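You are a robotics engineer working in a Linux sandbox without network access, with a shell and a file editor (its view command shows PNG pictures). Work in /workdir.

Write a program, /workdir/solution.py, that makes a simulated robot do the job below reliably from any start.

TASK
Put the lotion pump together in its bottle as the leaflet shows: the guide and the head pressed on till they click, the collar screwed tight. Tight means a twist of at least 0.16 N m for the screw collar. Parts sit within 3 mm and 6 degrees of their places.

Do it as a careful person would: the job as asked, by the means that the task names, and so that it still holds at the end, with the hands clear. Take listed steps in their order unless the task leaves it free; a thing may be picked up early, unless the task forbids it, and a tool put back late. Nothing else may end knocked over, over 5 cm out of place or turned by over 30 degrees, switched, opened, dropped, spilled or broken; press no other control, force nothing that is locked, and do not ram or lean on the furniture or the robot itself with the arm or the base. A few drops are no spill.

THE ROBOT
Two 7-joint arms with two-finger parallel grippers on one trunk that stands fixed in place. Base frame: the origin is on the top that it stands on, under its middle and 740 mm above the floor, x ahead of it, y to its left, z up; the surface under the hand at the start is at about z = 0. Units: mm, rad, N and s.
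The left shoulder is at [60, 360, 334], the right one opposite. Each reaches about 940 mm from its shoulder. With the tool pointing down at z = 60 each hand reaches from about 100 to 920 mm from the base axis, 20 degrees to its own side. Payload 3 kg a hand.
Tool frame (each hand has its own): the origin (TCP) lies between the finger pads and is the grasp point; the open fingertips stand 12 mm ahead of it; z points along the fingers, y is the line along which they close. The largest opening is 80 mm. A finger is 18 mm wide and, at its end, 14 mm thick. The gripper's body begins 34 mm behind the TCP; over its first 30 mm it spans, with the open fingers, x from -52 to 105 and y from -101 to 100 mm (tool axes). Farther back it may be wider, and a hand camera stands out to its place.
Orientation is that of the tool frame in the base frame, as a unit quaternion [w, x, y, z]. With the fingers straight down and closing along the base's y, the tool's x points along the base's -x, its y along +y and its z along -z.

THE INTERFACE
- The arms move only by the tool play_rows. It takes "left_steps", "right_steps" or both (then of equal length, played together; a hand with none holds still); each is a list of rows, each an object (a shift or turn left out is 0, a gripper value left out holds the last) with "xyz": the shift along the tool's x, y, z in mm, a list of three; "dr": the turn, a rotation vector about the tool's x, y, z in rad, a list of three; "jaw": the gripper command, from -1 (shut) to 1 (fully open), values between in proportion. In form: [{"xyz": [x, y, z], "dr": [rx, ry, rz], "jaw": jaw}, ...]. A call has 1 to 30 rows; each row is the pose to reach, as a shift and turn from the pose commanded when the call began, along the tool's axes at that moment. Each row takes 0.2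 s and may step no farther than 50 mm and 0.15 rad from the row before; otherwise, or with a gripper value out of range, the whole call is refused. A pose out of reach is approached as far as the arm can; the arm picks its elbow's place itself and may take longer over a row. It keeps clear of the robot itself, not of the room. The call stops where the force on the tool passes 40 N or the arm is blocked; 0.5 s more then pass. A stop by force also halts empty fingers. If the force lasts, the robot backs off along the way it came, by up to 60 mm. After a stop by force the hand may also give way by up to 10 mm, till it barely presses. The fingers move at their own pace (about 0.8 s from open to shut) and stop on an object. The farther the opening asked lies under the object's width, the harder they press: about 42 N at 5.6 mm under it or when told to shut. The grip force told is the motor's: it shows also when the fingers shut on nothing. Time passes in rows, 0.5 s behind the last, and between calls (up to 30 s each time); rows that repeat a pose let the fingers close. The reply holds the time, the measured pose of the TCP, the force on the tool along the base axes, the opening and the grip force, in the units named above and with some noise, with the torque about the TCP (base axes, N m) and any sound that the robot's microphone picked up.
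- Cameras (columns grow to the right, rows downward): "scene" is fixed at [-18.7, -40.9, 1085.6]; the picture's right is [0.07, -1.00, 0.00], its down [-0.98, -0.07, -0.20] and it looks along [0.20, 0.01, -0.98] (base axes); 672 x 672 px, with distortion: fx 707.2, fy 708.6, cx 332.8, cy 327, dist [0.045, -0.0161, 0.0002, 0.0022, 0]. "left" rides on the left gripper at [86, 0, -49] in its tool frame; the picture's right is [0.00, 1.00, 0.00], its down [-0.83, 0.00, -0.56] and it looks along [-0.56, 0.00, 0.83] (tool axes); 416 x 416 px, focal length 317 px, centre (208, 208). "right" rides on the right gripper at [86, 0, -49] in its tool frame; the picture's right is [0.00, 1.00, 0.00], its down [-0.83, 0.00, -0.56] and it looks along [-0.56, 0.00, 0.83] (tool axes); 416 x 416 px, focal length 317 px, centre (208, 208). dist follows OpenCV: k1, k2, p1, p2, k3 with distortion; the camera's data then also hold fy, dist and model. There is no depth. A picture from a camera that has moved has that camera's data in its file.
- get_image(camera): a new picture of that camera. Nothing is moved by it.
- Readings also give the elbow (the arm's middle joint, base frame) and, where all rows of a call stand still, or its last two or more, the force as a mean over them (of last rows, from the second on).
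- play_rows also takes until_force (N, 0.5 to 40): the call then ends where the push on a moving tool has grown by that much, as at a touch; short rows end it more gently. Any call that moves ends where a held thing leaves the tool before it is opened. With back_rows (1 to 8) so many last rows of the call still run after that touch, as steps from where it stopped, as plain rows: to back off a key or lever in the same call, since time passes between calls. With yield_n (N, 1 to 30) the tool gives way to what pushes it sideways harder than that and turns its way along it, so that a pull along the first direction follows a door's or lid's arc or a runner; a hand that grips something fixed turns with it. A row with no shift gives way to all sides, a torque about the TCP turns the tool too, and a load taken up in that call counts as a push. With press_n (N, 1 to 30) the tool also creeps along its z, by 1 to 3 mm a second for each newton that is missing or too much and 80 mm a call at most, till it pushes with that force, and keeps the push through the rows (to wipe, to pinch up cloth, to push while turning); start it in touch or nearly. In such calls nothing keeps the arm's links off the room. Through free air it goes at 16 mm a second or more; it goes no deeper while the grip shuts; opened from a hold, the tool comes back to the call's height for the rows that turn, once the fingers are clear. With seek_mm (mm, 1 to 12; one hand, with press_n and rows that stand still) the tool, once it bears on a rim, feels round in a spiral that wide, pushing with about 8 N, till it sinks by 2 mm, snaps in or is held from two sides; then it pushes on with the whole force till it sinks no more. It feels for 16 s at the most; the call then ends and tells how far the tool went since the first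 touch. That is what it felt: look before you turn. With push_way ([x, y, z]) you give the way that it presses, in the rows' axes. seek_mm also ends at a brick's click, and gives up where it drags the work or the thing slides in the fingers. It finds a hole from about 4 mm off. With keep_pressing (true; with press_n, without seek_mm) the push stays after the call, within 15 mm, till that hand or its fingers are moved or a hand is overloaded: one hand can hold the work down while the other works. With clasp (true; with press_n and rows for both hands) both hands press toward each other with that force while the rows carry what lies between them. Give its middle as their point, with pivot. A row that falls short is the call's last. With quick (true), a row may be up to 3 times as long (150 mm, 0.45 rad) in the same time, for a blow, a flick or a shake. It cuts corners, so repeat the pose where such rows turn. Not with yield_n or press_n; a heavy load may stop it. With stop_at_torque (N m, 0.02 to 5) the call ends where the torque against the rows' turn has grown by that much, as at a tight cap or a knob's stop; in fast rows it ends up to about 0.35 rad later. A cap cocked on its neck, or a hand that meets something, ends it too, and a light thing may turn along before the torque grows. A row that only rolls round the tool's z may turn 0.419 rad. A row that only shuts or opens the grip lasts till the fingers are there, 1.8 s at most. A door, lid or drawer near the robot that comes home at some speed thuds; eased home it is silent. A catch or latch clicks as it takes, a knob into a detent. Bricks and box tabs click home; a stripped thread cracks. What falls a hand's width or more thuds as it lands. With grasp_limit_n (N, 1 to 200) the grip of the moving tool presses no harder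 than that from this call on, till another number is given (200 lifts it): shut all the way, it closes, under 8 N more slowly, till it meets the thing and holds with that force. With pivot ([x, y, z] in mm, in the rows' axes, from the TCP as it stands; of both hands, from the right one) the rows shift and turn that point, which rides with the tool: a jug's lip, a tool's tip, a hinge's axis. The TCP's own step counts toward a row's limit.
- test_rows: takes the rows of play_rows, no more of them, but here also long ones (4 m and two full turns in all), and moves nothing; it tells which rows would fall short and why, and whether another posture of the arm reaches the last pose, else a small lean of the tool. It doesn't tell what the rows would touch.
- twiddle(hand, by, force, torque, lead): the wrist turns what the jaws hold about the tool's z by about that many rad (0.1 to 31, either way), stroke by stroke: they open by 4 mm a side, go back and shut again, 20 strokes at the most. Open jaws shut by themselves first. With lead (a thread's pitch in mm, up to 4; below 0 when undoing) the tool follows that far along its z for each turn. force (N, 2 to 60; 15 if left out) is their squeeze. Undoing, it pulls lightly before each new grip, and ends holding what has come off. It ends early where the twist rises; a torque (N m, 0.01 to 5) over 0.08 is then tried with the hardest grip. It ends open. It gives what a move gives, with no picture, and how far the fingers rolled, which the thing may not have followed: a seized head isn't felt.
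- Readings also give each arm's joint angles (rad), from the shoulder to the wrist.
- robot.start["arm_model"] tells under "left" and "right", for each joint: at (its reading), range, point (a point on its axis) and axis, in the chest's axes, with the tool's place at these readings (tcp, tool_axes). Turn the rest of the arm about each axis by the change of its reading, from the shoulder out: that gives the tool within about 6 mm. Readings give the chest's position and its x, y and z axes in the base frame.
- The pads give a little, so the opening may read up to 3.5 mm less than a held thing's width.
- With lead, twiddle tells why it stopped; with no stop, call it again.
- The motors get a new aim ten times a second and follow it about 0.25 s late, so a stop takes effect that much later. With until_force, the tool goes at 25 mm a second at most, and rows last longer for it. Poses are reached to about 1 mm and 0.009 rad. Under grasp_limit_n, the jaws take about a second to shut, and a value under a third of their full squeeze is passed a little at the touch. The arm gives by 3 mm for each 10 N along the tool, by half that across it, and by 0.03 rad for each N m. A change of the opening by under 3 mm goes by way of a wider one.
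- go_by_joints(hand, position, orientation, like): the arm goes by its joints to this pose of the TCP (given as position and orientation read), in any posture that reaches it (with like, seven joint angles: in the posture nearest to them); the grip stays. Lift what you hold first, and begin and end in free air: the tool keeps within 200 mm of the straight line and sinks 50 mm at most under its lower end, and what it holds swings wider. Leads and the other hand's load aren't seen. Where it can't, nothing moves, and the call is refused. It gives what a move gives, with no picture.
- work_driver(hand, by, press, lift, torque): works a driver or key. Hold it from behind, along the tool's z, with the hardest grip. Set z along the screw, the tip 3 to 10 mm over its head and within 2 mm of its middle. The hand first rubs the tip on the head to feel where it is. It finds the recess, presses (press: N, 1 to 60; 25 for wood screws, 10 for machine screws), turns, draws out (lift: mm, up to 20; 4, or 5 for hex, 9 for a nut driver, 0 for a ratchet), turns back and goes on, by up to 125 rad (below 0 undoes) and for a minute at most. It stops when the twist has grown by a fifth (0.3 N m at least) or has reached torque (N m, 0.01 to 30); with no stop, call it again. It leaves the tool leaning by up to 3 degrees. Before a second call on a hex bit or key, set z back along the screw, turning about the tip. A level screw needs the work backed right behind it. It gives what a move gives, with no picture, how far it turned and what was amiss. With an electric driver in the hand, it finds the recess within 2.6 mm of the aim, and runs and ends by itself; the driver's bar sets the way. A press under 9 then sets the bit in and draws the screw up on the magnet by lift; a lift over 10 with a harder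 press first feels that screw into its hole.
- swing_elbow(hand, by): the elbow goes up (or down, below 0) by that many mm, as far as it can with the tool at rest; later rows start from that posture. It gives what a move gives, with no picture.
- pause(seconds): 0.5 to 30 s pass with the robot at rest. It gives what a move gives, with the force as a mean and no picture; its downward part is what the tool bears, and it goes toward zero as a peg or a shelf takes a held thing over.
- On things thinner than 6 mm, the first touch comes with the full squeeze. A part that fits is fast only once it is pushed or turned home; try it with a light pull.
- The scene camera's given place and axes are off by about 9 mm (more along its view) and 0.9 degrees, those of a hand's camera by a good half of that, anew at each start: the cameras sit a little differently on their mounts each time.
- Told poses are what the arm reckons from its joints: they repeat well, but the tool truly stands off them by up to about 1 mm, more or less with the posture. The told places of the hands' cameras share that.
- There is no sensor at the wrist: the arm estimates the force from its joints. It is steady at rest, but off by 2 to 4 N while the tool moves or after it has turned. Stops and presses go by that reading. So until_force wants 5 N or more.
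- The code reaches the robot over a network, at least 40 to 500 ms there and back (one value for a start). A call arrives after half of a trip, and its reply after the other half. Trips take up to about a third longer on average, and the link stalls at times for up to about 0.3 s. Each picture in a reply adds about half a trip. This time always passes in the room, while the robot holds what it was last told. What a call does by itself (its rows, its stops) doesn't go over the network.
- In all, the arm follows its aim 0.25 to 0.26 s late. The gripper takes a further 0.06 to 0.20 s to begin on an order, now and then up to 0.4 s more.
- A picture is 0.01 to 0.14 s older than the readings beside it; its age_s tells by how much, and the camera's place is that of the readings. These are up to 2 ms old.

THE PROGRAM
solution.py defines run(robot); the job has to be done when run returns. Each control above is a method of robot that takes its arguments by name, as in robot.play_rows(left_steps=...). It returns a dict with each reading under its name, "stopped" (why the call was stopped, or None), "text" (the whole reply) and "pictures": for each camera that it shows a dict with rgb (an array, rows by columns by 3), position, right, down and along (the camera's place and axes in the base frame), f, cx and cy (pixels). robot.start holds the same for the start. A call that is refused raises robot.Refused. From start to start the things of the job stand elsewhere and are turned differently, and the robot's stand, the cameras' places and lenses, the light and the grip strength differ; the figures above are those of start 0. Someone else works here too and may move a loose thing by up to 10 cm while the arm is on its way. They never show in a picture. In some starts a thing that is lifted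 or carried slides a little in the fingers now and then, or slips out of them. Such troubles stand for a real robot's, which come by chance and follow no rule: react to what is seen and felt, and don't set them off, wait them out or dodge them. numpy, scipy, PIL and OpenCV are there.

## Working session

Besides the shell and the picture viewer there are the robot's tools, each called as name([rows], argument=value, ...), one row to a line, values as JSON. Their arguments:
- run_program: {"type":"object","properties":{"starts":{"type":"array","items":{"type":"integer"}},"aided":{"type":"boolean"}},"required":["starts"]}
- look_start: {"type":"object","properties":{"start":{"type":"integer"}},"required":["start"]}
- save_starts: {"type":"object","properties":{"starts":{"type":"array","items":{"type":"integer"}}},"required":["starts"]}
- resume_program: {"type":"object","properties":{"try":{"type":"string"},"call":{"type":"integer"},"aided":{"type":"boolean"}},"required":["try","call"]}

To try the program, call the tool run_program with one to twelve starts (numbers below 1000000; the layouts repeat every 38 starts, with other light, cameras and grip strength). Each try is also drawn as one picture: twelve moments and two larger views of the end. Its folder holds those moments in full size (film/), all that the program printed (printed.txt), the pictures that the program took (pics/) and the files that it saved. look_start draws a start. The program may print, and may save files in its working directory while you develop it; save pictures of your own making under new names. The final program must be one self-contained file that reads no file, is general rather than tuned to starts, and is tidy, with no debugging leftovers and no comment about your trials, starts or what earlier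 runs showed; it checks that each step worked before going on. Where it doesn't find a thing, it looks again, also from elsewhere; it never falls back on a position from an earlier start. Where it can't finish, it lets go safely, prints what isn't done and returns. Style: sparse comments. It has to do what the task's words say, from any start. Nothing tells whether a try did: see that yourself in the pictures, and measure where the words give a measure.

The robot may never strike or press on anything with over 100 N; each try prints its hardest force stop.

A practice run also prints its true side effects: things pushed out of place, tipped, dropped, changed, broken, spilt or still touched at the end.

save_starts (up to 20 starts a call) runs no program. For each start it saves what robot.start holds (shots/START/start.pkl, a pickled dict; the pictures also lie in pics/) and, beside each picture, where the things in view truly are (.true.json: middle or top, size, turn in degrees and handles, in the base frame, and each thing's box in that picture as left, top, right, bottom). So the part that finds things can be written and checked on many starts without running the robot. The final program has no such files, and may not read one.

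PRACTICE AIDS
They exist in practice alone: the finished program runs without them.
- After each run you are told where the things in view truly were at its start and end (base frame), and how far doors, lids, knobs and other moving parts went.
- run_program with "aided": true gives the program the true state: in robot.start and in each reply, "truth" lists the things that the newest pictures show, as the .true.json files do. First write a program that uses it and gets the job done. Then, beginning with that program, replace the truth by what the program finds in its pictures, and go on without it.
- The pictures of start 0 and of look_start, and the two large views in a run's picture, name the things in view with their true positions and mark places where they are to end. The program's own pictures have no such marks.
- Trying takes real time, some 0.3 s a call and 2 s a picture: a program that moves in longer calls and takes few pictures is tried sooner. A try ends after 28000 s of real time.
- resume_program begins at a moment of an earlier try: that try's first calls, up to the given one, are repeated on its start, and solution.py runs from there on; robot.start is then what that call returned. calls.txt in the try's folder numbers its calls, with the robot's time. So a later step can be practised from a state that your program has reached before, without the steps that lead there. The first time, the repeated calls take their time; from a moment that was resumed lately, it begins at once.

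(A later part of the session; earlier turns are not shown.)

```bash
cd /workdir && cat src/40_view.py src/50_scene.py src/55_calibrate.py
```

```text
# Seeing

CAMERA = pose(np.transpose([[0, 1, 0], [-0.827, 0, -0.5622], [-0.5622, 0, 0.827]]), (85.9, 0, -48.7))

PAD_EDGES = [((7.4, 1.5, 10.1), (7.5, 9, 10.15)), ((9.3, 9.33, 8.3), (9.3, 9.39, -5.1)), ((7.8, 7.96, -6.8), (-8.2, 7.96, -6.8)),
             ((-8.7, 1.5, -6.1), (-8.7, 7.5, -6.2)), ((9.1, 2, -6.3), (9.1, 8, -6.3))]


def blurred(image, sigma):
    return cv2.GaussianBlur(image, (0, 0), sigma)


def slope_of(image):
    return cv2.Scharr(image, -1, 1, 0) + 1j * cv2.Scharr(image, -1, 0, 1)


def edges_of(rgb, scale):
    """Edge strength, about 1 on a clear edge, with twice the angle of its normal as the phase."""
    mixed = rgb @ np.float32([[1, 0.9, 0.5], [1, -0.9, 0.5], [1, 0, -1]])
    slope = slope_of(blurred(mixed, 0.75 * scale) - blurred(mixed, 3.5 * scale))
    slope /= np.median(np.abs(slope[::3, ::3]), (0, 1)) + 12 / scale
    return (slope ** 2).sum(-1) / (3 * blurred((np.abs(slope) ** 2).sum(-1), 2 * scale) + 7)


def morphed(image, operation, size):
    return cv2.morphologyEx(image, operation, cv2.getStructuringElement(cv2.MORPH_ELLIPSE, (size, size)))


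def ramp(values, low, high):
    return np.clip((values - low) / (high - low), 0, 1)


def finger_solids(opening):
    one = [box(-9.5, 9.5, -0.5, 15, -6.5, 12.5), box(-11, 11, 8, 24, -14, -4), box(-12, 12, 14, 34, -40, -12)]
    return [solid for side in (0, np.pi) for solid in placed(pose(about(2, side)) @ shift(y=opening / 2), one)]


def finger_shape(opening):
    edges = [np.add(ends, (0, opening / 2, 0)) * (1, side, 1) for ends in PAD_EDGES for side in (1, -1)]
    return Shape([cylinder(1, 0, 1)], [rod(*ends, count=8) for ends in edges], {})


def nudged(T, x, centre):
    """The poses T shifted by x[:3] and turned by x[3:] about their own point `centre`."""
    R = turn(np.reshape(x, (-1, 6))[:, 3:]).reshape(np.shape(x)[:-1] + (3, 3)) @ T[..., :3, :3]
    return pose(R, T[..., :3, 3] + (T[..., :3, :3] - R) @ centre + x[..., :3])


class View:
    """One picture from a hand camera, as maps of edge direction and of colour."""

    def __init__(self, arm, picture, opening):
        self.arm, self.opening, self.rgb = arm, opening, np.asarray(picture['rgb'])
        axes = Rotation.from_matrix(np.transpose([picture[key] for key in ('right', 'down', 'along')]))
        self.tool = pose(axes.as_matrix(), picture['position']) @ inv(CAMERA)
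        self.focus, self.centre = picture['f'], complex(picture['cx'] - 0.5, picture['cy'] - 0.5)
        self.maps = {}
        self.hand = placed(self.tool, finger_solids(opening))
        self.shade([])

    @property
    def T(self):
        return self.tool @ self.arm.mount

    def from_hand(self):
        """The same picture, placed in the tool's frame."""
        view = copy.copy(self)
        view.tool = pose()
        view.shade(finger_solids(self.opening))
        return view

    def edges(self, blur=0, finish='plain'):
        if (blur, finish) in self.maps:
            return self.maps[blur, finish]
        if blur:
            sharp = self.edges(0, finish) * float(np.hypot(1, blur / (1.2 if finish == 'faint' else 0.8)))
            soft = blurred(np.dstack([sharp.real, sharp.imag]), blur)
            if blur > 2:
                soft = cv2.resize(soft, None, fx=0.5, fy=0.5)
            edges = soft[..., 0] + 1j * soft[..., 1]
        elif finish == 'shiny':
            edges = 0.7 * self.edges() + slope_of(blurred(np.float32(self.tone('glinting')), 1)) ** 2 / 170
        elif finish == 'faint':
            edges = 0.6 * (self.edges() + edges_of(self.rgb, 2))
        else:
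            edges = edges_of(self.rgb, 1)
        return self.maps.setdefault((blur, finish), edges)

    def tone(self, name):
        if name not in self.maps:
            logs = np.log(blurred(self.rgb.astype(np.float32), 0.7) + 8)
            red, yellow, light = logs[..., 0] - logs[..., 1], logs[..., 1] - logs[..., 2], logs.mean(-1)
            grey = np.hypot(red, yellow) < max(0.25, np.quantile(np.hypot(red, yellow), 0.05))
            red, yellow = red - np.median(red[grey]), yellow - np.median(yellow[grey])
            around = cv2.medianBlur((light * 45).astype(np.uint8), 181) / np.float32(45)
            glints = morphed(morphed(logs[..., 1:].mean(-1), cv2.MORPH_TOPHAT, 7), cv2.MORPH_CLOSE, 11)
            clear = self.edges() * ramp(np.abs(self.edges(1)), 0.2, 0.45)
            edgy = blurred(np.abs(clear), 4)
            curved = edgy - np.hypot(blurred(clear.real, 4), blurred(clear.imag, 4))
            tones = {'green': ramp(-red, 0.12, 0.25) * ramp(yellow, -0.06, 0.02),
                     'blue': ramp(-red, 0.1, 0.25) * ramp(-yellow, 0.1, 0.25),
                     'orange': ramp(red, 0.36, 0.55) * ramp(yellow, 0.1, 0.3),
                     'wood': ramp(red, 0.08, 0.18) * ramp(yellow, 0.15, 0.3),
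                     'dark': ramp(around - light, 0.25, 0.6) * ramp(np.hypot(red, yellow), 0.3, 0.15),
                     'glinting': ramp(glints - np.median(glints), 0.04, 0.25), 'edgy': ramp(edgy + 2 * curved, 0.03, 0.3)}
            self.maps.update({key: value.astype(np.float16) for key, value in tones.items()})
        return self.maps[name]

    def pixel(self, points):
        return self.centre + self.focus * (points[..., 0] + 1j * points[..., 1]) / np.maximum(points[..., 2], 1)

    def at(self, image, pixels):
        scale = image.shape[0] / self.rgb.shape[0]
        rows, columns = (((v + 0.5) * scale).clip(0, n - 1).astype(int) for v, n in zip((pixels.imag, pixels.real), image.shape))
        return image[rows, columns]

    def rays(self):
        rows, columns = np.mgrid[1.5:self.rgb.shape[0]:4, 1.5:self.rgb.shape[1]:4]
        return np.dstack([columns - self.centre.real, rows - self.centre.imag, 0 * rows + self.focus]) / self.focus @ self.T[:3, :3].T

    def shade(self, solids, ignored=()):
        """Notes how far the camera sees before the solids are in the way, and blanks out the ignored ones."""
        self.depth = first_hit(solids, self.T[:3, 3], self.rays(), 0.5)
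        self.depth[np.isfinite(first_hit(ignored, self.T[:3, 3], self.rays(), 3))] = -np.inf
        self.depth[[0, -1]] = self.depth[:, [0, -1]] = -np.inf

    def sees(self, points, pixels):
        return (points[..., 2] > 20) & (points[..., 2] < self.at(self.depth, pixels) + 5)

    def trace(self, shape, local):
        """The outline for poses in the camera's frame: its points, pixels, normals and visible lengths."""
        turned, origin = np.swapaxes(local[:, :3, :3], 1, 2).astype(np.float32), local[:, None, :3, 3].astype(np.float32)
        eyes = -(turned * origin).sum(-1)
        _, first, group = np.unique(np.round(unit(eyes - shape.middle) * 9) @ [1, 32, 1024], True, True)
        points, along = (v.astype(np.float32)[group] for v in shape.outline(eyes[first]))
        there = points @ turned + origin
        pixels = self.pixel(there)
        step = 10 * (self.pixel(there + 0.1 * along @ turned) - pixels)
        length = np.abs(step)
        return points, pixels, 1j * step / (length + 1e-6), length * self.sees(there, pixels)

    def ranges(self, shape, poses):
        """How far ahead each pose lies; 0 where it is out of the picture."""
        middle = apply(inv(self.T), shape.centre(poses))
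        ahead = middle[..., 2]
        return ahead * (ahead > 30) * (np.abs(middle[..., :2]).max(-1) < ahead * self.centre.real / self.focus + shape.size)


def match(shape, poses, views, blur=0, strict=0):
    """For each pose, how many pixels of its outline lie within about `blur` mm of edges, and how many are in view.

    Strictness discounts edges that all run one way."""
    found, total = np.zeros((2, len(poses)))
    for view in views:
        ranges = view.ranges(shape, poses)
        shown = np.nonzero(ranges)[0]
        for first in range(0, len(shown), 800):
            near = shown[first:first + 800]
            level = round(2 * np.log2(np.clip(blur * view.focus / np.median(ranges[shown]), 1, 8)))
            _, pixels, normals, lengths = view.trace(shape, inv(view.T) @ poses[near])
            phases = normals.conj() ** 2
            edges = (view.at(view.edges(2 ** (level / 2), shape.finish), pixels) * phases).real.clip(-0.3, 0.8) / 0.8
            hits, length = (lengths * edges).sum(-1), lengths.sum(-1)
            found[near] += hits - strict * np.abs((lengths * phases * (edges - (hits / (length + 1))[:, None])).sum(-1))
            total[near] += length
    return found, total


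def climb(merit, starts, centre, spread, blurs, tries=60):
    """Random search round each start with shrinking steps, dropping the poorer starts; the best come first."""
    chance = np.random.default_rng(0)
    for k, blur in enumerate(blurs):
        steps = chance.normal(size=(len(starts), tries, 6)) * spread * 0.65 ** k
        steps[:, 0] = 0
        trials = nudged(starts[:, None], steps, centre)
        merits = merit(trials.reshape(-1, 4, 4), blur).reshape(len(starts), -1)
        order = np.argsort(-merits.max(1))[:max(4, int(0.75 * len(starts)))]
        starts = trials[order, merits.argmax(1)[order]]
    return starts


def settle(sights, spread, reaches=(2.5, 1.5, 1, 1)):
    """Least squares for the x that lays the outlines sights(x) on the edges; x is expected within the spread."""
    free = np.diag(spread)[np.nonzero(spread)]
    x = np.zeros(len(free))
    offsets = np.linspace(-5, 5, 31)
    for reach in reaches:
        aims = []
        for view, shape, local, trust in sights(x @ free):
            points, pixels, normals, lengths = (v[0] for v in view.trace(shape, local[None]))
            line = pixels[:, None] + offsets * normals[:, None]
            edge = map_coordinates(view.edges(0, shape.finish), [line.imag, line.real], order=1)
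            edge = np.maximum((edge * normals[:, None].conj() ** 2).real, 1e-3) ** 2
            near = edge * np.exp(-0.5 * (offsets / reach) ** 2)
            edge *= np.abs(offsets - offsets[near.argmax(1), None]) < 1.5
            aims.append((view, points, (line * edge).sum(1) / edge.sum(1), normals.conj() * np.sqrt(trust * lengths * near.max(1))))

        def misses(x):
            return np.concatenate([((view.pixel(apply(sight[2], points)) - aim) * weight).real
                                   for (view, points, aim, weight), sight in zip(aims, sights(x @ free))] + [x])

        here = misses(x)
        slopes = np.transpose([misses(x + step) - here for step in 1e-3 * np.eye(len(x))]) * 1e3
        x -= np.linalg.lstsq(slopes, here)[0]
    return x @ free

# Finding things

GRID = np.dstack(np.meshgrid(np.arange(-60, 721, 4), np.arange(-720, 721, 4), 0, indexing='ij')).astype(np.float32)
FIXTURES = ('holder', 'large board', 'small board', 'leaflet')


def tint(shape, poses, views):
    """For each pose, the share of its spots that show their colour."""
    votes, count = np.zeros((2, len(poses)))
    for view, (tone, spots) in itertools.product(views, shape.spots.items()):
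        there = carried(inv(view.T) @ poses, spots)
        pixels = view.pixel(there)
        seen = view.sees(there, pixels) / len(spots)
        votes += (seen * view.at(view.tone(tone), pixels)).sum(-1)
        count += seen.sum(-1)
    return votes / (count + 0.3)


def merit_of(shape, views, strict=0):
    def merit(poses, blur):
        found, total = match(shape, poses, views, blur, strict)
        return found * (0.3 + tint(shape, poses, views)) if shape.finish == 'shiny' else found - 0.2 * total
    return merit


def fitted(shape, start, views, spread):
    spread = np.array(spread)
    T = climb(merit_of(shape, views), np.array([start] * 2), shape.middle, spread, max(spread) * 0.6 ** np.arange(5))[0]
    T = eased(shape, T, views, spread)
    if not shape.period:
        T[:3, :3] = turn_onto(start[:3, 2], T[:3, 2]) @ start[:3, :3]
    return T


def eased(shape, T, views, spread):
    x = settle(lambda x: [(view, shape, inv(view.T) @ nudged(T, x, shape.middle), 0.2) for view in views], spread)
    return nudged(T, x, shape.middle)


def varied(shape, poses, count, crowd=1):
    """The first poses, with no more than `crowd` of them at one place."""
    centres, kept = shape.centre(poses), []
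    for k, centre in enumerate(centres):
        if len(kept) < count and (norm(centres[kept] - centre) < 15).sum() < crowd:
            kept.append(k)
    return poses[kept]


class Scene:
    """Where the things are, as far as they have been seen."""

    def __init__(self):
        self.where, self.barren = {}, []

    def solids(self, but=(), above=0):
        """The things' solids, without the fixtures' slabs that do not reach a given height."""
        return [(T @ S, half, radius) for name, T in self.where.items() if name not in but
                for S, half, radius in SHAPES[name].solids if name not in FIXTURES or S[2, 3] + half[2] > above]

    def ground(self, points, name):
        slabs = [] if name in FIXTURES else [solid for solid in self.solids(set(SHAPES) - set(FIXTURES[:3])) if not solid[2]]
        return np.maximum(101 - first_hit(slabs, points * [1, 1, 0] + 100 * EZ, -EZ, -1), 0)

    def rested(self, name, poses):
        hull = carried(poses, SHAPES[name].hull)
        return pose(p=(self.ground(hull, name) - hull[..., 2]).max(-1)[..., None] * EZ) @ poses

    def shade(self, views, name, blank=False):
        solids = POST + ARM_BASES + self.solids([name], above=9.5)
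        for view in views:
            view.shade([] if blank else view.hand + solids, view.hand + solids if blank else [])

    def guesses(self, name, views):
        """For each way that the thing can rest, poses at which the pictures agree on its colours."""
        shape, plans = SHAPES[name], {}
        ground = self.ground(GRID, name)

        def plan(tone, height):
            if (tone, height) not in plans:
                points, votes, count = GRID + np.float32((ground[..., None] + height) * EZ), 0, 0.7
                for view in views:
                    there = carried(np.float32(inv(view.T)), points.reshape(-1, 3))
                    pixels = view.pixel(there)
                    seen = view.sees(there, pixels)
                    votes, count = votes + seen * np.float32(view.at(view.tone(tone), pixels)), count + seen
                plans[tone, height] = (votes / count * (count > 2)).reshape(ground.shape)
            return plans[tone, height]

        for turns in shape.postures():
            poses, scores = [], []
            for T in turns:
                score = np.mean([np.roll(plan(tone, 4 * z), (-x, -y), (0, 1)) for tone, spots in shape.spots.items()
                                 for x, y, z in np.round(apply(T, spots) / 4).astype(int)], 0)
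                peaks = np.where(score >= maximum_filter(score, 3) - 0.2 / len(turns), score, 0).ravel()
                best = np.argsort(-peaks)[:30 + 600 // len(turns)]
                poses.append(pose(p=GRID.reshape(-1, 3)[best]) @ T)
                scores.append(peaks[best])
            scores = np.concatenate(scores)
            yield self.rested(name, np.concatenate(poses)[scores >= 0.3 * scores.max()])

    def around(self, name, T):
        shape = SHAPES[name]
        steps = np.arange(-10, 11, 1.25 if shape.size < 10 else 2.5)
        places = pose(p=shape.centre(T) + list(itertools.product(steps, steps, [0])))
        return [self.rested(name, (places[:, None] @ turns).reshape(-1, 4, 4)) for turns in shape.postures()] + [T[None]]

    def search(self, name, views, near=None, blur=4.5):
        """Candidate poses of a thing and their likeness, the best first."""
        shape, candidates = SHAPES[name], []
        self.shade(views, name, blank=True)
        merit = merit_of(shape, views, strict=name not in FIXTURES)
        blurs = min(blur, shape.size / 4) * np.array([1, 1, 0.6, 0.6, 0.3, 0.3])
        lean = 0 if name in FIXTURES + ('ball',) else 0.08
        spread = np.array([1, 1, 0, 0, 0, 0]) * (2 + shape.size / 30) + [0, 0, 0, lean, lean, min(0.1, 6 / shape.size)]
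        for poses in [*self.guesses(name, views), *([] if near is None else self.around(name, near))]:
            poses = varied(shape, poses[np.argsort(-self.likeness(name, poses, views, blurs[0]))], 20, crowd=5)
            candidates.append(climb(lambda P, blur: merit(self.rested(name, P), blur), poses, shape.middle, spread, blurs, 24))
        poses = self.rested(name, np.concatenate(candidates))
        scores = self.likeness(name, poses, views) * (0.96 + 0.04 * poses[:, 2, 2])
        if near is not None:
            scores *= ramp(norm(shape.centre(poses) - shape.centre(near)), 400, 10)
        return poses[np.argsort(-scores)], -np.sort(-scores)

    def likeness(self, name, poses, views, blur=0):
        shape = SHAPES[name]
        found, total = match(shape, poses, views, blur, strict=1.3)
        score = found / (total + 4 * shape.size)
        if 'edgy' not in shape.spots:
            score *= ramp(tint(shape, poses, views), -0.05, 0.35)
        if name not in FIXTURES:
            others = self.solids([name], above=9.5) + POST + ARM_BASES
            score *= ramp(distance(others, carried(poses, np.vstack([shape.hull, shape.middle / 2]))).min(-1), -7, -2)
        for part, place in self.barren:
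            score *= np.where((part == name) & (norm(shape.centre(poses) - place) < 12), 0.6, 1)
        return score

    def refine(self, name, T, views):
        """The pose near T that fits the pictures best, at a resting tilt if that fits about as well."""
        shape = SHAPES[name]
        self.shade(views, name)
        free = np.array([2, 2, 2, 0.06, 0.06, 0.06])
        if name not in FIXTURES + ('ball',):
            T = fitted(shape, T, views, free)
        ups = np.concatenate([shape.rests[:, 2], shape.rests[:, 2] @ about(2, shape.period)])
        if not shape.period:
            ups = norm(ups[:, :2])[:, None] * unit(T[2, :3] * [1, 1, 0]) + ups * EZ
        tilt = np.cross(T[:3, :3] @ ups[np.argmax(ups @ T[2, :3])], EZ)
        level = fitted(shape, self.rested(name, nudged(T, np.r_[ORIGIN, tilt], shape.middle)), views, free * [1, 1, 0.2, 0, 0, 0.5])
        merits = merit_of(shape, views)(np.array([level, T]), 0)
        return level if merits[0] > merits[1] * (0.8 + norm(tilt)) else T


def calibrate(views):
    """Finds how each camera sits on its hand, from its own fingers and from the holder and boards."""
    groups = {arm: [view for view in views if view.arm is arm] for arm in dict.fromkeys(view.arm for view in views)}
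    pads = {arm: [(view, finger_shape(view.opening)) for view in own[:2] + own[-1:]] for arm, own in groups.items()}
    for arm in groups:
        arm.mount = climb(lambda M, blur: sum(match(shape, view.T @ inv(M), [view], blur)[0] for view, shape in pads[arm]),
                          np.array([CAMERA] * 6), ORIGIN, [6, 6, 6, 0, 0, 0], (1.3, 1.3, 1, 0.6, 0.6, 0, 0, 0), 150)[0]
    scene = Scene()
    for names, blur in ((FIXTURES[:1], 9), (FIXTURES[:3], 6), (FIXTURES[:3], 4.5)):
        scene.where.clear()
        for name in names:
            scene.where[name] = scene.search(name, views, blur=blur)[0][0]
        Scene().shade(views, None)
        for arm, own in groups.items():
            def merit(M, blur):
                return sum(match(SHAPES[name], view.T @ M @ inv(view.tool) @ T, [view], blur)[0]
                           for view in own for name, T in scene.where.items())
            arm.mount = inv(climb(merit, inv([arm.mount] * 2), ORIGIN, np.r_[ORIGIN, [blur / 900] * 3], blur * 0.7 ** np.arange(5))[0])
    arms, things = list(groups), list(scene.where.items())
    starts = np.array([inv(arm.mount) for arm in arms] + [T for _, T in things] + [view.tool for view in views])
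    pairs = [(i, k) for i, view in enumerate(views) for k, (name, T) in enumerate(things) if view.ranges(SHAPES[name], T)]

    def sights(x):
        cameras, places, tools = np.split(nudged(starts, x.reshape(-1, 6), ORIGIN), [len(arms), -len(views)])
        return ([(view, shape, camera, 0.2) for arm, camera in zip(arms, cameras) for view, shape in pads[arm]]
                + [(views[i], SHAPES[things[k][0]], cameras[arms.index(views[i].arm)] @ inv(tools[i]) @ places[k], 0.2)
                   for i, k in pairs])

    spread = [2, 2, 2, 0.02, 0.02, 0.02] * len(arms) + [3, 3, 0, 0, 0, 0.02] * len(things) + [0.5, 0.5, 0.5, 0, 0, 0] * len(views)
    for arm, camera in zip(arms, nudged(starts, settle(sights, spread).reshape(-1, 6), ORIGIN)):
        arm.mount = inv(camera)
```

```bash
cd /workdir && cat src/60_arm.py src/70_rig.py
```

```text
# Moving

class Arm:
    def __init__(self, rig, side):
        self.rig, self.side = rig, side
        self.chain = Chain(rig.reply['arm_model'][side], rig.reply['chest position'])
        self.outward = np.sign(self.chain.shoulder[1])
        self.rest = np.array([-0.4 * self.outward, -0.7, 0.9 * self.outward, 2.1, 0, 1.5, 0]) * self.chain.signs
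        self.mount, self.aim, self.haven = CAMERA, self.T, self.T
        self.part = self.held = self.source = None
        self.dead_ends = []

    def read(self, name):
        return np.array(self.rig.reply[f'{self.side}_{name}'])

    @property
    def q(self):
        return self.read('joint angles')

    @property
    def opening(self):
        return float(self.read('opening'))

    @property
    def twist(self):
        return self.read('torque')[2]

    @property
    def T(self):
        return pose(Rotation.from_quat(np.roll(self.read('orientation'), -1)).as_matrix(), self.read('position'))

    @property
    def tip(self):
        """The fingers and what they hold, as spheres."""
        load = np.pad(apply(self.held, SHAPES[self.part].corners), ((0, 0), (0, 1))) if self.part else np.zeros((0, 4))
        return np.vstack([fingers(self.opening), load])

    def as_solids(self, q):
        upper, fore, _, tool = self.chain.frames(q)
        hinge = pose(about(2, q[0] * self.chain.signs[0]) @ about(0, np.pi / 2), self.chain.shoulder)
        return ([cylinder(100, 130, 390, *self.chain.shoulder[:2])] + placed(hinge, [cylinder(100, -165, 165)])
                + placed(upper, [cylinder(105, -316, 0, -82.5), box(-110, 90, -140, 140, -90, 90)])
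                + placed(fore, [box(-90, 90, -150, 150, -384, 90)]) + placed(tool, [box(-90, 140, -135, 135, -320, 40)])
                + (placed(tool @ self.held, SHAPES[self.part].solids) if self.part else []))

    def clearance(self, q, solids, tip):
        upper, fore, _, tool = self.chain.frames(q)
        hand = np.vstack([PALM, tip])
        room = np.minimum.reduce([gap(solids, tool, hand), gap(solids, fore, WRIST) - 5, gap(solids, upper, ELBOW) - 5,
                                  tool[..., 0, 3] + 100, fore[..., 0, 3] + 200])
        hinge = about(2, q[..., 0] * self.chain.signs[0])[..., None, :, 1]
        body = np.concatenate([carried(upper, SHOULDER), self.chain.shoulder + hinge * [[-70], [70]]], -2)
        near = np.concatenate([carried(tool, hand), carried(fore, WRIST[:5])], -2)
        sizes = np.r_[hand[:, 3], WRIST[:5, 3]][:, None] + np.r_[SHOULDER[:, 3], 62, 62]
        return np.minimum(room, (norm(near[..., None, :] - body[..., None, :, :]) - sizes).min((-1, -2)) - 15)

    def strain(self, q):
        """How awkward postures are: twisted, or close to a limit or a singularity."""
        slack = np.maximum(np.minimum(q - self.chain.low, self.chain.high - q) * [1, 1, 1, 2, 1, 1, 1] - 0.06, 1e-4)
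        return (0.12 * q[..., 2] ** 2 + 0.08 * q[..., 4] ** 2 + (0.08 / slack).max(-1)
                + 4 * np.maximum(1.05 - q[..., 3], 0) + 0.5 * np.maximum(np.abs(q[..., 1]) - 1, 0)
                + 6 * np.maximum(np.abs(q[..., 0] + q[..., 2]) - 2.8, 0))

    def plan(self, paths, solids, tip, margin=0.7, keep=5):
        """For each short path of tool poses, the best posture to begin it in and its cost."""
        paths = np.asarray(paths)
        postures, costs = np.zeros((len(paths), 7)), np.full(len(paths), np.inf)
        q, index = self.chain.postures(paths[:, 0])
        travel = 0.12 * np.abs(q - self.q).max(-1, initial=0) + sum(norm(q - end) < 0.8 for end in self.dead_ends)
        order = np.lexsort((self.strain(q) + travel, index))
        rank = np.arange(len(order)) - np.searchsorted(index[order], index[order])
        order = order[np.isin(rank, [0, 2, 5, 9, 14, 20, 28, 38][:keep])]
        first, index, travel = q[order], index[order], travel[order]
        q, worst = first, np.zeros(len(first))
        for step in range(paths.shape[1]):
            if step:
                q = self.chain.follow(q, paths[index, step])
            worst = np.maximum(worst, self.strain(q))
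            fine = worst < 4
            fine[fine] = self.clearance(q[fine], solids, tip) > (margin if step else max(margin, 6))
            q, first, index, travel, worst = (v[fine] for v in (q, first, index, travel, worst))
        for k in np.argsort(-worst - travel):
            postures[index[k]], costs[index[k]] = first[k], worst[k] + travel[k]
        return postures, costs

    def can_slide(self, poses, solids):
        """Which of the nearby poses the tool can move to from where it is."""
        q = self.chain.follow(np.tile(self.q, (len(poses), 1)), poses, 5)
        fine = self.strain(q) < 5
        fine[fine] = self.clearance(q[fine], solids, self.tip) > 6
        return fine

    def route(self, goal, solids, margin=22):
        """Postures leading to the goal, clear all the way: straight, or through two growing trees."""
        start, tip, chance = self.q, self.tip, self.rig.chance
        ends = self.clearance(np.array([start, goal]), solids, tip)

        def advance(a, b):
            """The last posture that is clear on the line from a to b."""
            q = np.linspace(a, b, int(np.abs(b - a).max() / 0.03) + 3)
            leeway = ends - 2 + 100 * np.abs(q[:, None] - [start, goal]).max(-1)
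            return q[np.cumprod(self.clearance(q, solids, tip)[1:] > np.minimum(margin, leeway.min(-1))[1:]).sum()]

        def free(a, b):
            return np.allclose(advance(a, b), b)

        if free(start, goal):
            return [goal]
        trees = [[[start]], [[goal]]]
        for tree in trees:
            T = self.chain.tool(tree[0][0])
            for way in (EZ, -T[:3, 2], unit(EZ + EX), EX):
                path = tree[0]
                for rise in (40, 90, 150, 220):
                    q = self.chain.follow(path[-1], shift(*way * rise) @ T, 5)
                    if not (self.chain.slack(q) > 0.03 and free(path[-1], q)):
                        break
                    path = path + [q]
                    tree.append(path)
        pairs = sorted(itertools.product(*trees), key=lambda pair: len(pair[0] + pair[1]))
        found = next((a + b[::-1] for a, b in pairs if free(a[-1], b[-1])), None)
        for attempt in range(0 if found else 700):
            aim = chance.dirichlet([0.5, 0.5, 0.3]) @ [start, goal, self.rest] + chance.normal(0, 0.25 + attempt / 900, 7)
            aim = aim.clip(self.chain.low + 0.1, self.chain.high - 0.1)
            for tree in trees[::1 - 2 * (attempt % 2)]:
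                path = tree[np.argmin(norm((np.array([p[-1] for p in tree]) - aim) * [3, 3, 3, 3, 1, 1, 1]))]
                aim = advance(path[-1], aim)
                tree.append(path + [aim])
            if np.allclose(trees[0][-1][-1], trees[1][-1][-1]):
                found = trees[0][-1] + trees[1][-1][-2::-1]
                break
        if not found and margin > 8:
            return self.route(goal, solids, 8)
        if not found:
            self.dead_ends.append(goal)
            raise Trouble('no clear way for the arm')
        kept = [0]
        while kept[-1] < len(found) - 1:
            here = kept[-1]
            kept.append(next(k for k in range(len(found) - 1, here, -1) if k == here + 1 or free(found[here], found[k])))
        return [found[k] for k in kept[1:]]

    def go(self, goal, solids):
        if np.abs(goal - self.q).max() > 0.004:
            for q in self.route(goal, solids):
                self.swing(q)
        self.haven = self.aim

    def swing(self, goal):
        """A straight move in joint space, in legs short enough for the robot to take them as they are."""
        line = self.chain.tool(np.linspace(self.q, goal, 21))[:, :3, 3]
        if (norm(line - np.linspace(line[0], line[-1], 21)).max() > 120
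                or line[:, 2].min() < min(line[0, 2], line[-1, 2]) - 30):
            self.swing((self.q + goal) / 2)
            return self.swing(goal)
        T = self.chain.tool(goal)
        try:
            reply = self.rig.call('go_by_joints', hand=self.side, position=T[:3, 3].tolist(), like=goal.tolist(),
                                  orientation=np.roll(Rotation.from_matrix(T[:3, :3]).as_quat(), 1).tolist())
        except Refusal:
            if np.abs(goal - self.q).max() > 0.5:
                self.swing((self.q + goal) / 2)
                return self.swing(goal)
            return self.move(T)
        self.aim = self.haven = T
        if reply['stopped']:
            self.aim = self.haven = self.T
            self.dead_ends.append(goal)
            raise Trouble(f"a move was stopped ({reply['stopped']})")

    def play(self, rows, **options):
        return self.rig.call('play_rows', **{f'{self.side}_steps': rows}, **options)

    def rows(self, T, stride=20, pace=0.12):
        step = inv(self.aim) @ T
        d, w = step[:3, 3], turn_of(step[:3, :3])
        count = min(int(max(norm(d) / stride, norm(w) / pace)) + 1, 30)
        return [{'xyz': (d * k / count).tolist(), 'dr': (w * k / count).tolist()} for k in range(1, count + 1)]

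    def can_reach(self, T):
        return 'fall short' not in self.rig.call('test_rows', **{f'{self.side}_steps': self.rows(T)})['text']

    def move(self, T, stride=20, pace=0.12, **stops):
        """A straight move of the tool to the pose T; tells whether one of the stops ended it."""
        reply = self.play(self.rows(T, stride, pace), **stops)
        miss, short = self.T[:3, 3] - T[:3, 3], 'out of reach' in reply['text']
        self.aim = self.T if reply['stopped'] or short else shift(*miss[:2] / 4) @ T
        if reply['stopped'] and not stops or short and norm(pose_gap(self.T, T)) > 2:
            raise Trouble(f"a move fell short ({reply['stopped'] or 'out of reach'})")
        return bool(reply['stopped'])

    def lift(self, height, stride=20):
        self.move(shift(z=height) @ self.aim, stride)

    def withdraw(self, solids, least=0):
        """Goes straight up for as long as there is room, and no less than `least`."""
        heights = np.arange(max(least, 15), 91, 15)
        fine = np.cumprod(self.can_slide(raised(self.aim, *heights), solids) | (heights <= least))
        self.lift((heights * fine).max())
        self.haven = self.aim

    def grip(self, opening):
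        self.play([{'jaw': float(np.clip(opening / 40 - 1, -1, 1))}])
        return self.opening


# Looking round. A lookout is a camera place, yaw and lean for the left arm; the right arm mirrors it.

LOOKOUTS = [((330, 520, 470), 0.9, 0.62), ((450, 400, 470), 0, 0.55), ((485, 120, 470), -0.2, 0.45), ((320, 270, 450), 0.9, 0.6),
            ((290, 50, 430), -1.3, 0.55), ((140, 140, 440), -1.6, 0.75), ((200, 60, 420), -0.6, 0.95)]
UNSEEN = [box(-100, 800, -850, 850, 0, 200), box(480, 800, -850, 850, 0, 275)]
EASIEST_FIRST = FIXTURES + ('bottle', 'collar', 'head', 'tube', 'plunger', 'barrel', 'guide', 'spring', 'ball')


class Rig:
    """The robot together with what it knows of the table."""

    def __init__(self, robot):
        self.robot, self.reply, self.heard = robot, robot.start, []
        self.chance = np.random.default_rng(0)
        self.arms = [Arm(self, 'left'), Arm(self, 'right')]
        self.scene, self.leads, self.stack = Scene(), {}, ['holder']
        self.busy, self.surveys, self.tried = None, 0, []

    def call(self, name, **arguments):
        try:
            reply = getattr(self.robot, name)(**arguments)
        except self.robot.Refused as refusal:
            raise Refusal(f'{name} was refused ({refusal})') from None
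        self.reply = {**self.reply, **reply}
        self.heard += [sound for sound in ('pop', 'snap') if sound in str(reply.get('heard'))]
        for arm in self.arms:
            if arm.part and (arm.opening < 4 or 'left the tool' in str(reply.get('stopped'))):
                name, arm.part = arm.part, None
                arm.aim = arm.haven = arm.T
                arm.grip(20)
                raise Trouble(f'the {name} slipped out of the fingers')
        return reply

    def other(self, arm):
        return self.arms[arm is self.arms[0]]

    def obstacles(self, arm, but=()):
        return ROOM + self.scene.solids(but) + self.other(arm).as_solids(self.other(arm).rest)

    def wake(self):
        for arm in self.arms:
            x, y, z = arm.T[:3, 3]
            arm.move(pose(arm.T[:3, :3], (min(x, 650), y, max(z, 400))), 45)
        for arm in self.arms:
            arm.go(arm.rest, ROOM + UNSEEN + self.other(arm).as_solids(self.other(arm).q))

    def park(self):
        if self.busy:
            self.busy.go(self.busy.rest, self.obstacles(self.busy))
            self.busy = None

    def take_up(self, arm):
        """One arm works at a time while the other waits at rest."""
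        if self.busy is not arm:
            self.park()
            self.busy = arm

    def go(self, arm, q, also=()):
        self.take_up(arm)
        arm.go(q, self.obstacles(arm) + list(also))

    def look(self, arm):
        view = View(arm, self.call('get_image', camera=arm.side)['pictures'][arm.side], arm.opening)
        if arm.part:
            view.hand += placed(view.tool @ arm.held, SHAPES[arm.part].solids)
        return view

    def tour(self, arm):
        """Pictures of the table from all lookouts, which shift and sink on later tours."""
        views = []
        for place, yaw, lean in LOOKOUTS:
            stray = self.chance.uniform(-1, 1, (12, 4)) * [45, 45, 60, 0.4] - [0, 0, 40, 0]
            stray[0] *= self.surveys > 1
            R = pointing(yaw * arm.outward + stray[:, 3], lean)
            tools = pose(R, np.multiply(place, (1, arm.outward, 1)) + stray[:, :3] - R @ CAMERA[:3, 3])
            postures, costs = arm.plan(tools[:, None], self.obstacles(arm) + UNSEEN, arm.tip, margin=15, keep=8)
            if costs.min() < np.inf:
                self.go(arm, postures[np.argmax(costs < np.inf)], UNSEEN)
                views.append(self.look(arm))
        if not self.surveys:
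            arm.grip(25)
            views.append(self.look(arm))
            arm.grip(80)
        return views

    def survey(self):
        """Looks over the whole table and finds everything on it anew."""
        self.park()
        views = [view for arm in self.arms for view in self.tour(arm)]
        if not self.surveys:
            calibrate(views)
        self.surveys += 1
        before, self.scene.where = self.scene.where, {}
        for name in EASIEST_FIRST:
            if name in self.stack[1:] or name in [arm.part for arm in self.arms]:
                continue
            poses, scores = self.scene.search(name, views)
            self.scene.where[name] = poses[0]
            self.leads[name] = varied(SHAPES[name], poses[scores >= min(scores[0], 0.5 * scores[0])], 4)
            if name in FIXTURES:
                self.scene.where[name] = self.scene.refine(name, poses[0], views)
            if name == 'holder':
                for part in self.stack[1:]:
                    self.scene.where[part] = self.scene.where[name] @ inv(before[name]) @ before[part]

    def look_from(self, R, eyes, costs, count):
        """Pictures from the cheapest camera places that differ enough in their way of looking."""
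        tools, rays, views = pose(R, eyes - R @ CAMERA[:3, 3]), R @ CAMERA[:3, 2], []
        plans = [arm.plan(tools[:, None], self.obstacles(arm), arm.tip, margin=15) for arm in self.arms]
        costs = costs + np.array([cost for _, cost in plans])
        for _ in range(count):
            side, k = np.unravel_index(np.argmin(costs + [[0.4 * (arm is not self.busy)] for arm in self.arms]), costs.shape)
            if costs[side, k] == np.inf:
                raise Trouble('there is no place to look from')
            costs[:, rays @ rays[k] > 0.87] += 5
            self.go(self.arms[side], plans[side][0][k])
            views.append(self.look(self.arms[side]))
        return views

    def look_at(self, name, T, top=False):
        shape = SHAPES[name]
        yaw, lean, extra = grid(all_round(20), (-0.45, -0.2, 1.35) if top else (-0.25, 0.05, 0.3, 0.9, 1.15), (0, 70, 150))
        R = pointing(yaw, lean)
        aim = apply(T, (shape.height - 8) * EZ) if top else shape.centre(T)
        eyes = aim - R @ CAMERA[:3, 2] * (140 + 0.8 * shape.size + extra)[:, None]
        points = apply(T, shape.corners)
        hidden = first_hit(self.scene.solids([name], above=9.5) + POST + ARM_BASES, points, eyes[:, None] - points) < 1
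        return self.look_from(R, eyes, extra / 150 + 4 * hidden.mean(-1), 2)

    def inspect(self, name, T):
        """The likeness and pose of a loose part, seen from close to where it is thought to be."""
        shape = SHAPES[name]
        for _ in range(2):
            lead, views = T, self.look_at(name, T)
            poses, scores = self.scene.search(name, views, near=lead, blur=2.5)
            T = self.scene.refine(name, poses[0], views)
            if scores[0] < 0.12 or norm(shape.centre(T) - shape.centre(lead)) < 20:
                break
            self.scene.where[name] = T
        return scores[0], T

    def locate(self, name):
        """Finds a loose part, going over the whole table again where needed; tells whether it did."""
        sure, finds = 0.17 if SHAPES[name].finish == 'shiny' else 0.3, []
        for attempt in range(name not in self.scene.where, 3):
            if attempt:
                self.survey()
            for lead in self.leads[name] if attempt else [self.scene.where[name]]:
                finds.append(self.inspect(name, lead))
                if finds[-1][0] > sure:
                    break
            score, T = max(finds, key=lambda find: find[0])
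            if score > (sure / 2 if attempt else sure):
                self.scene.where[name] = T
                return True
        del self.scene.where[name]
        return False
```

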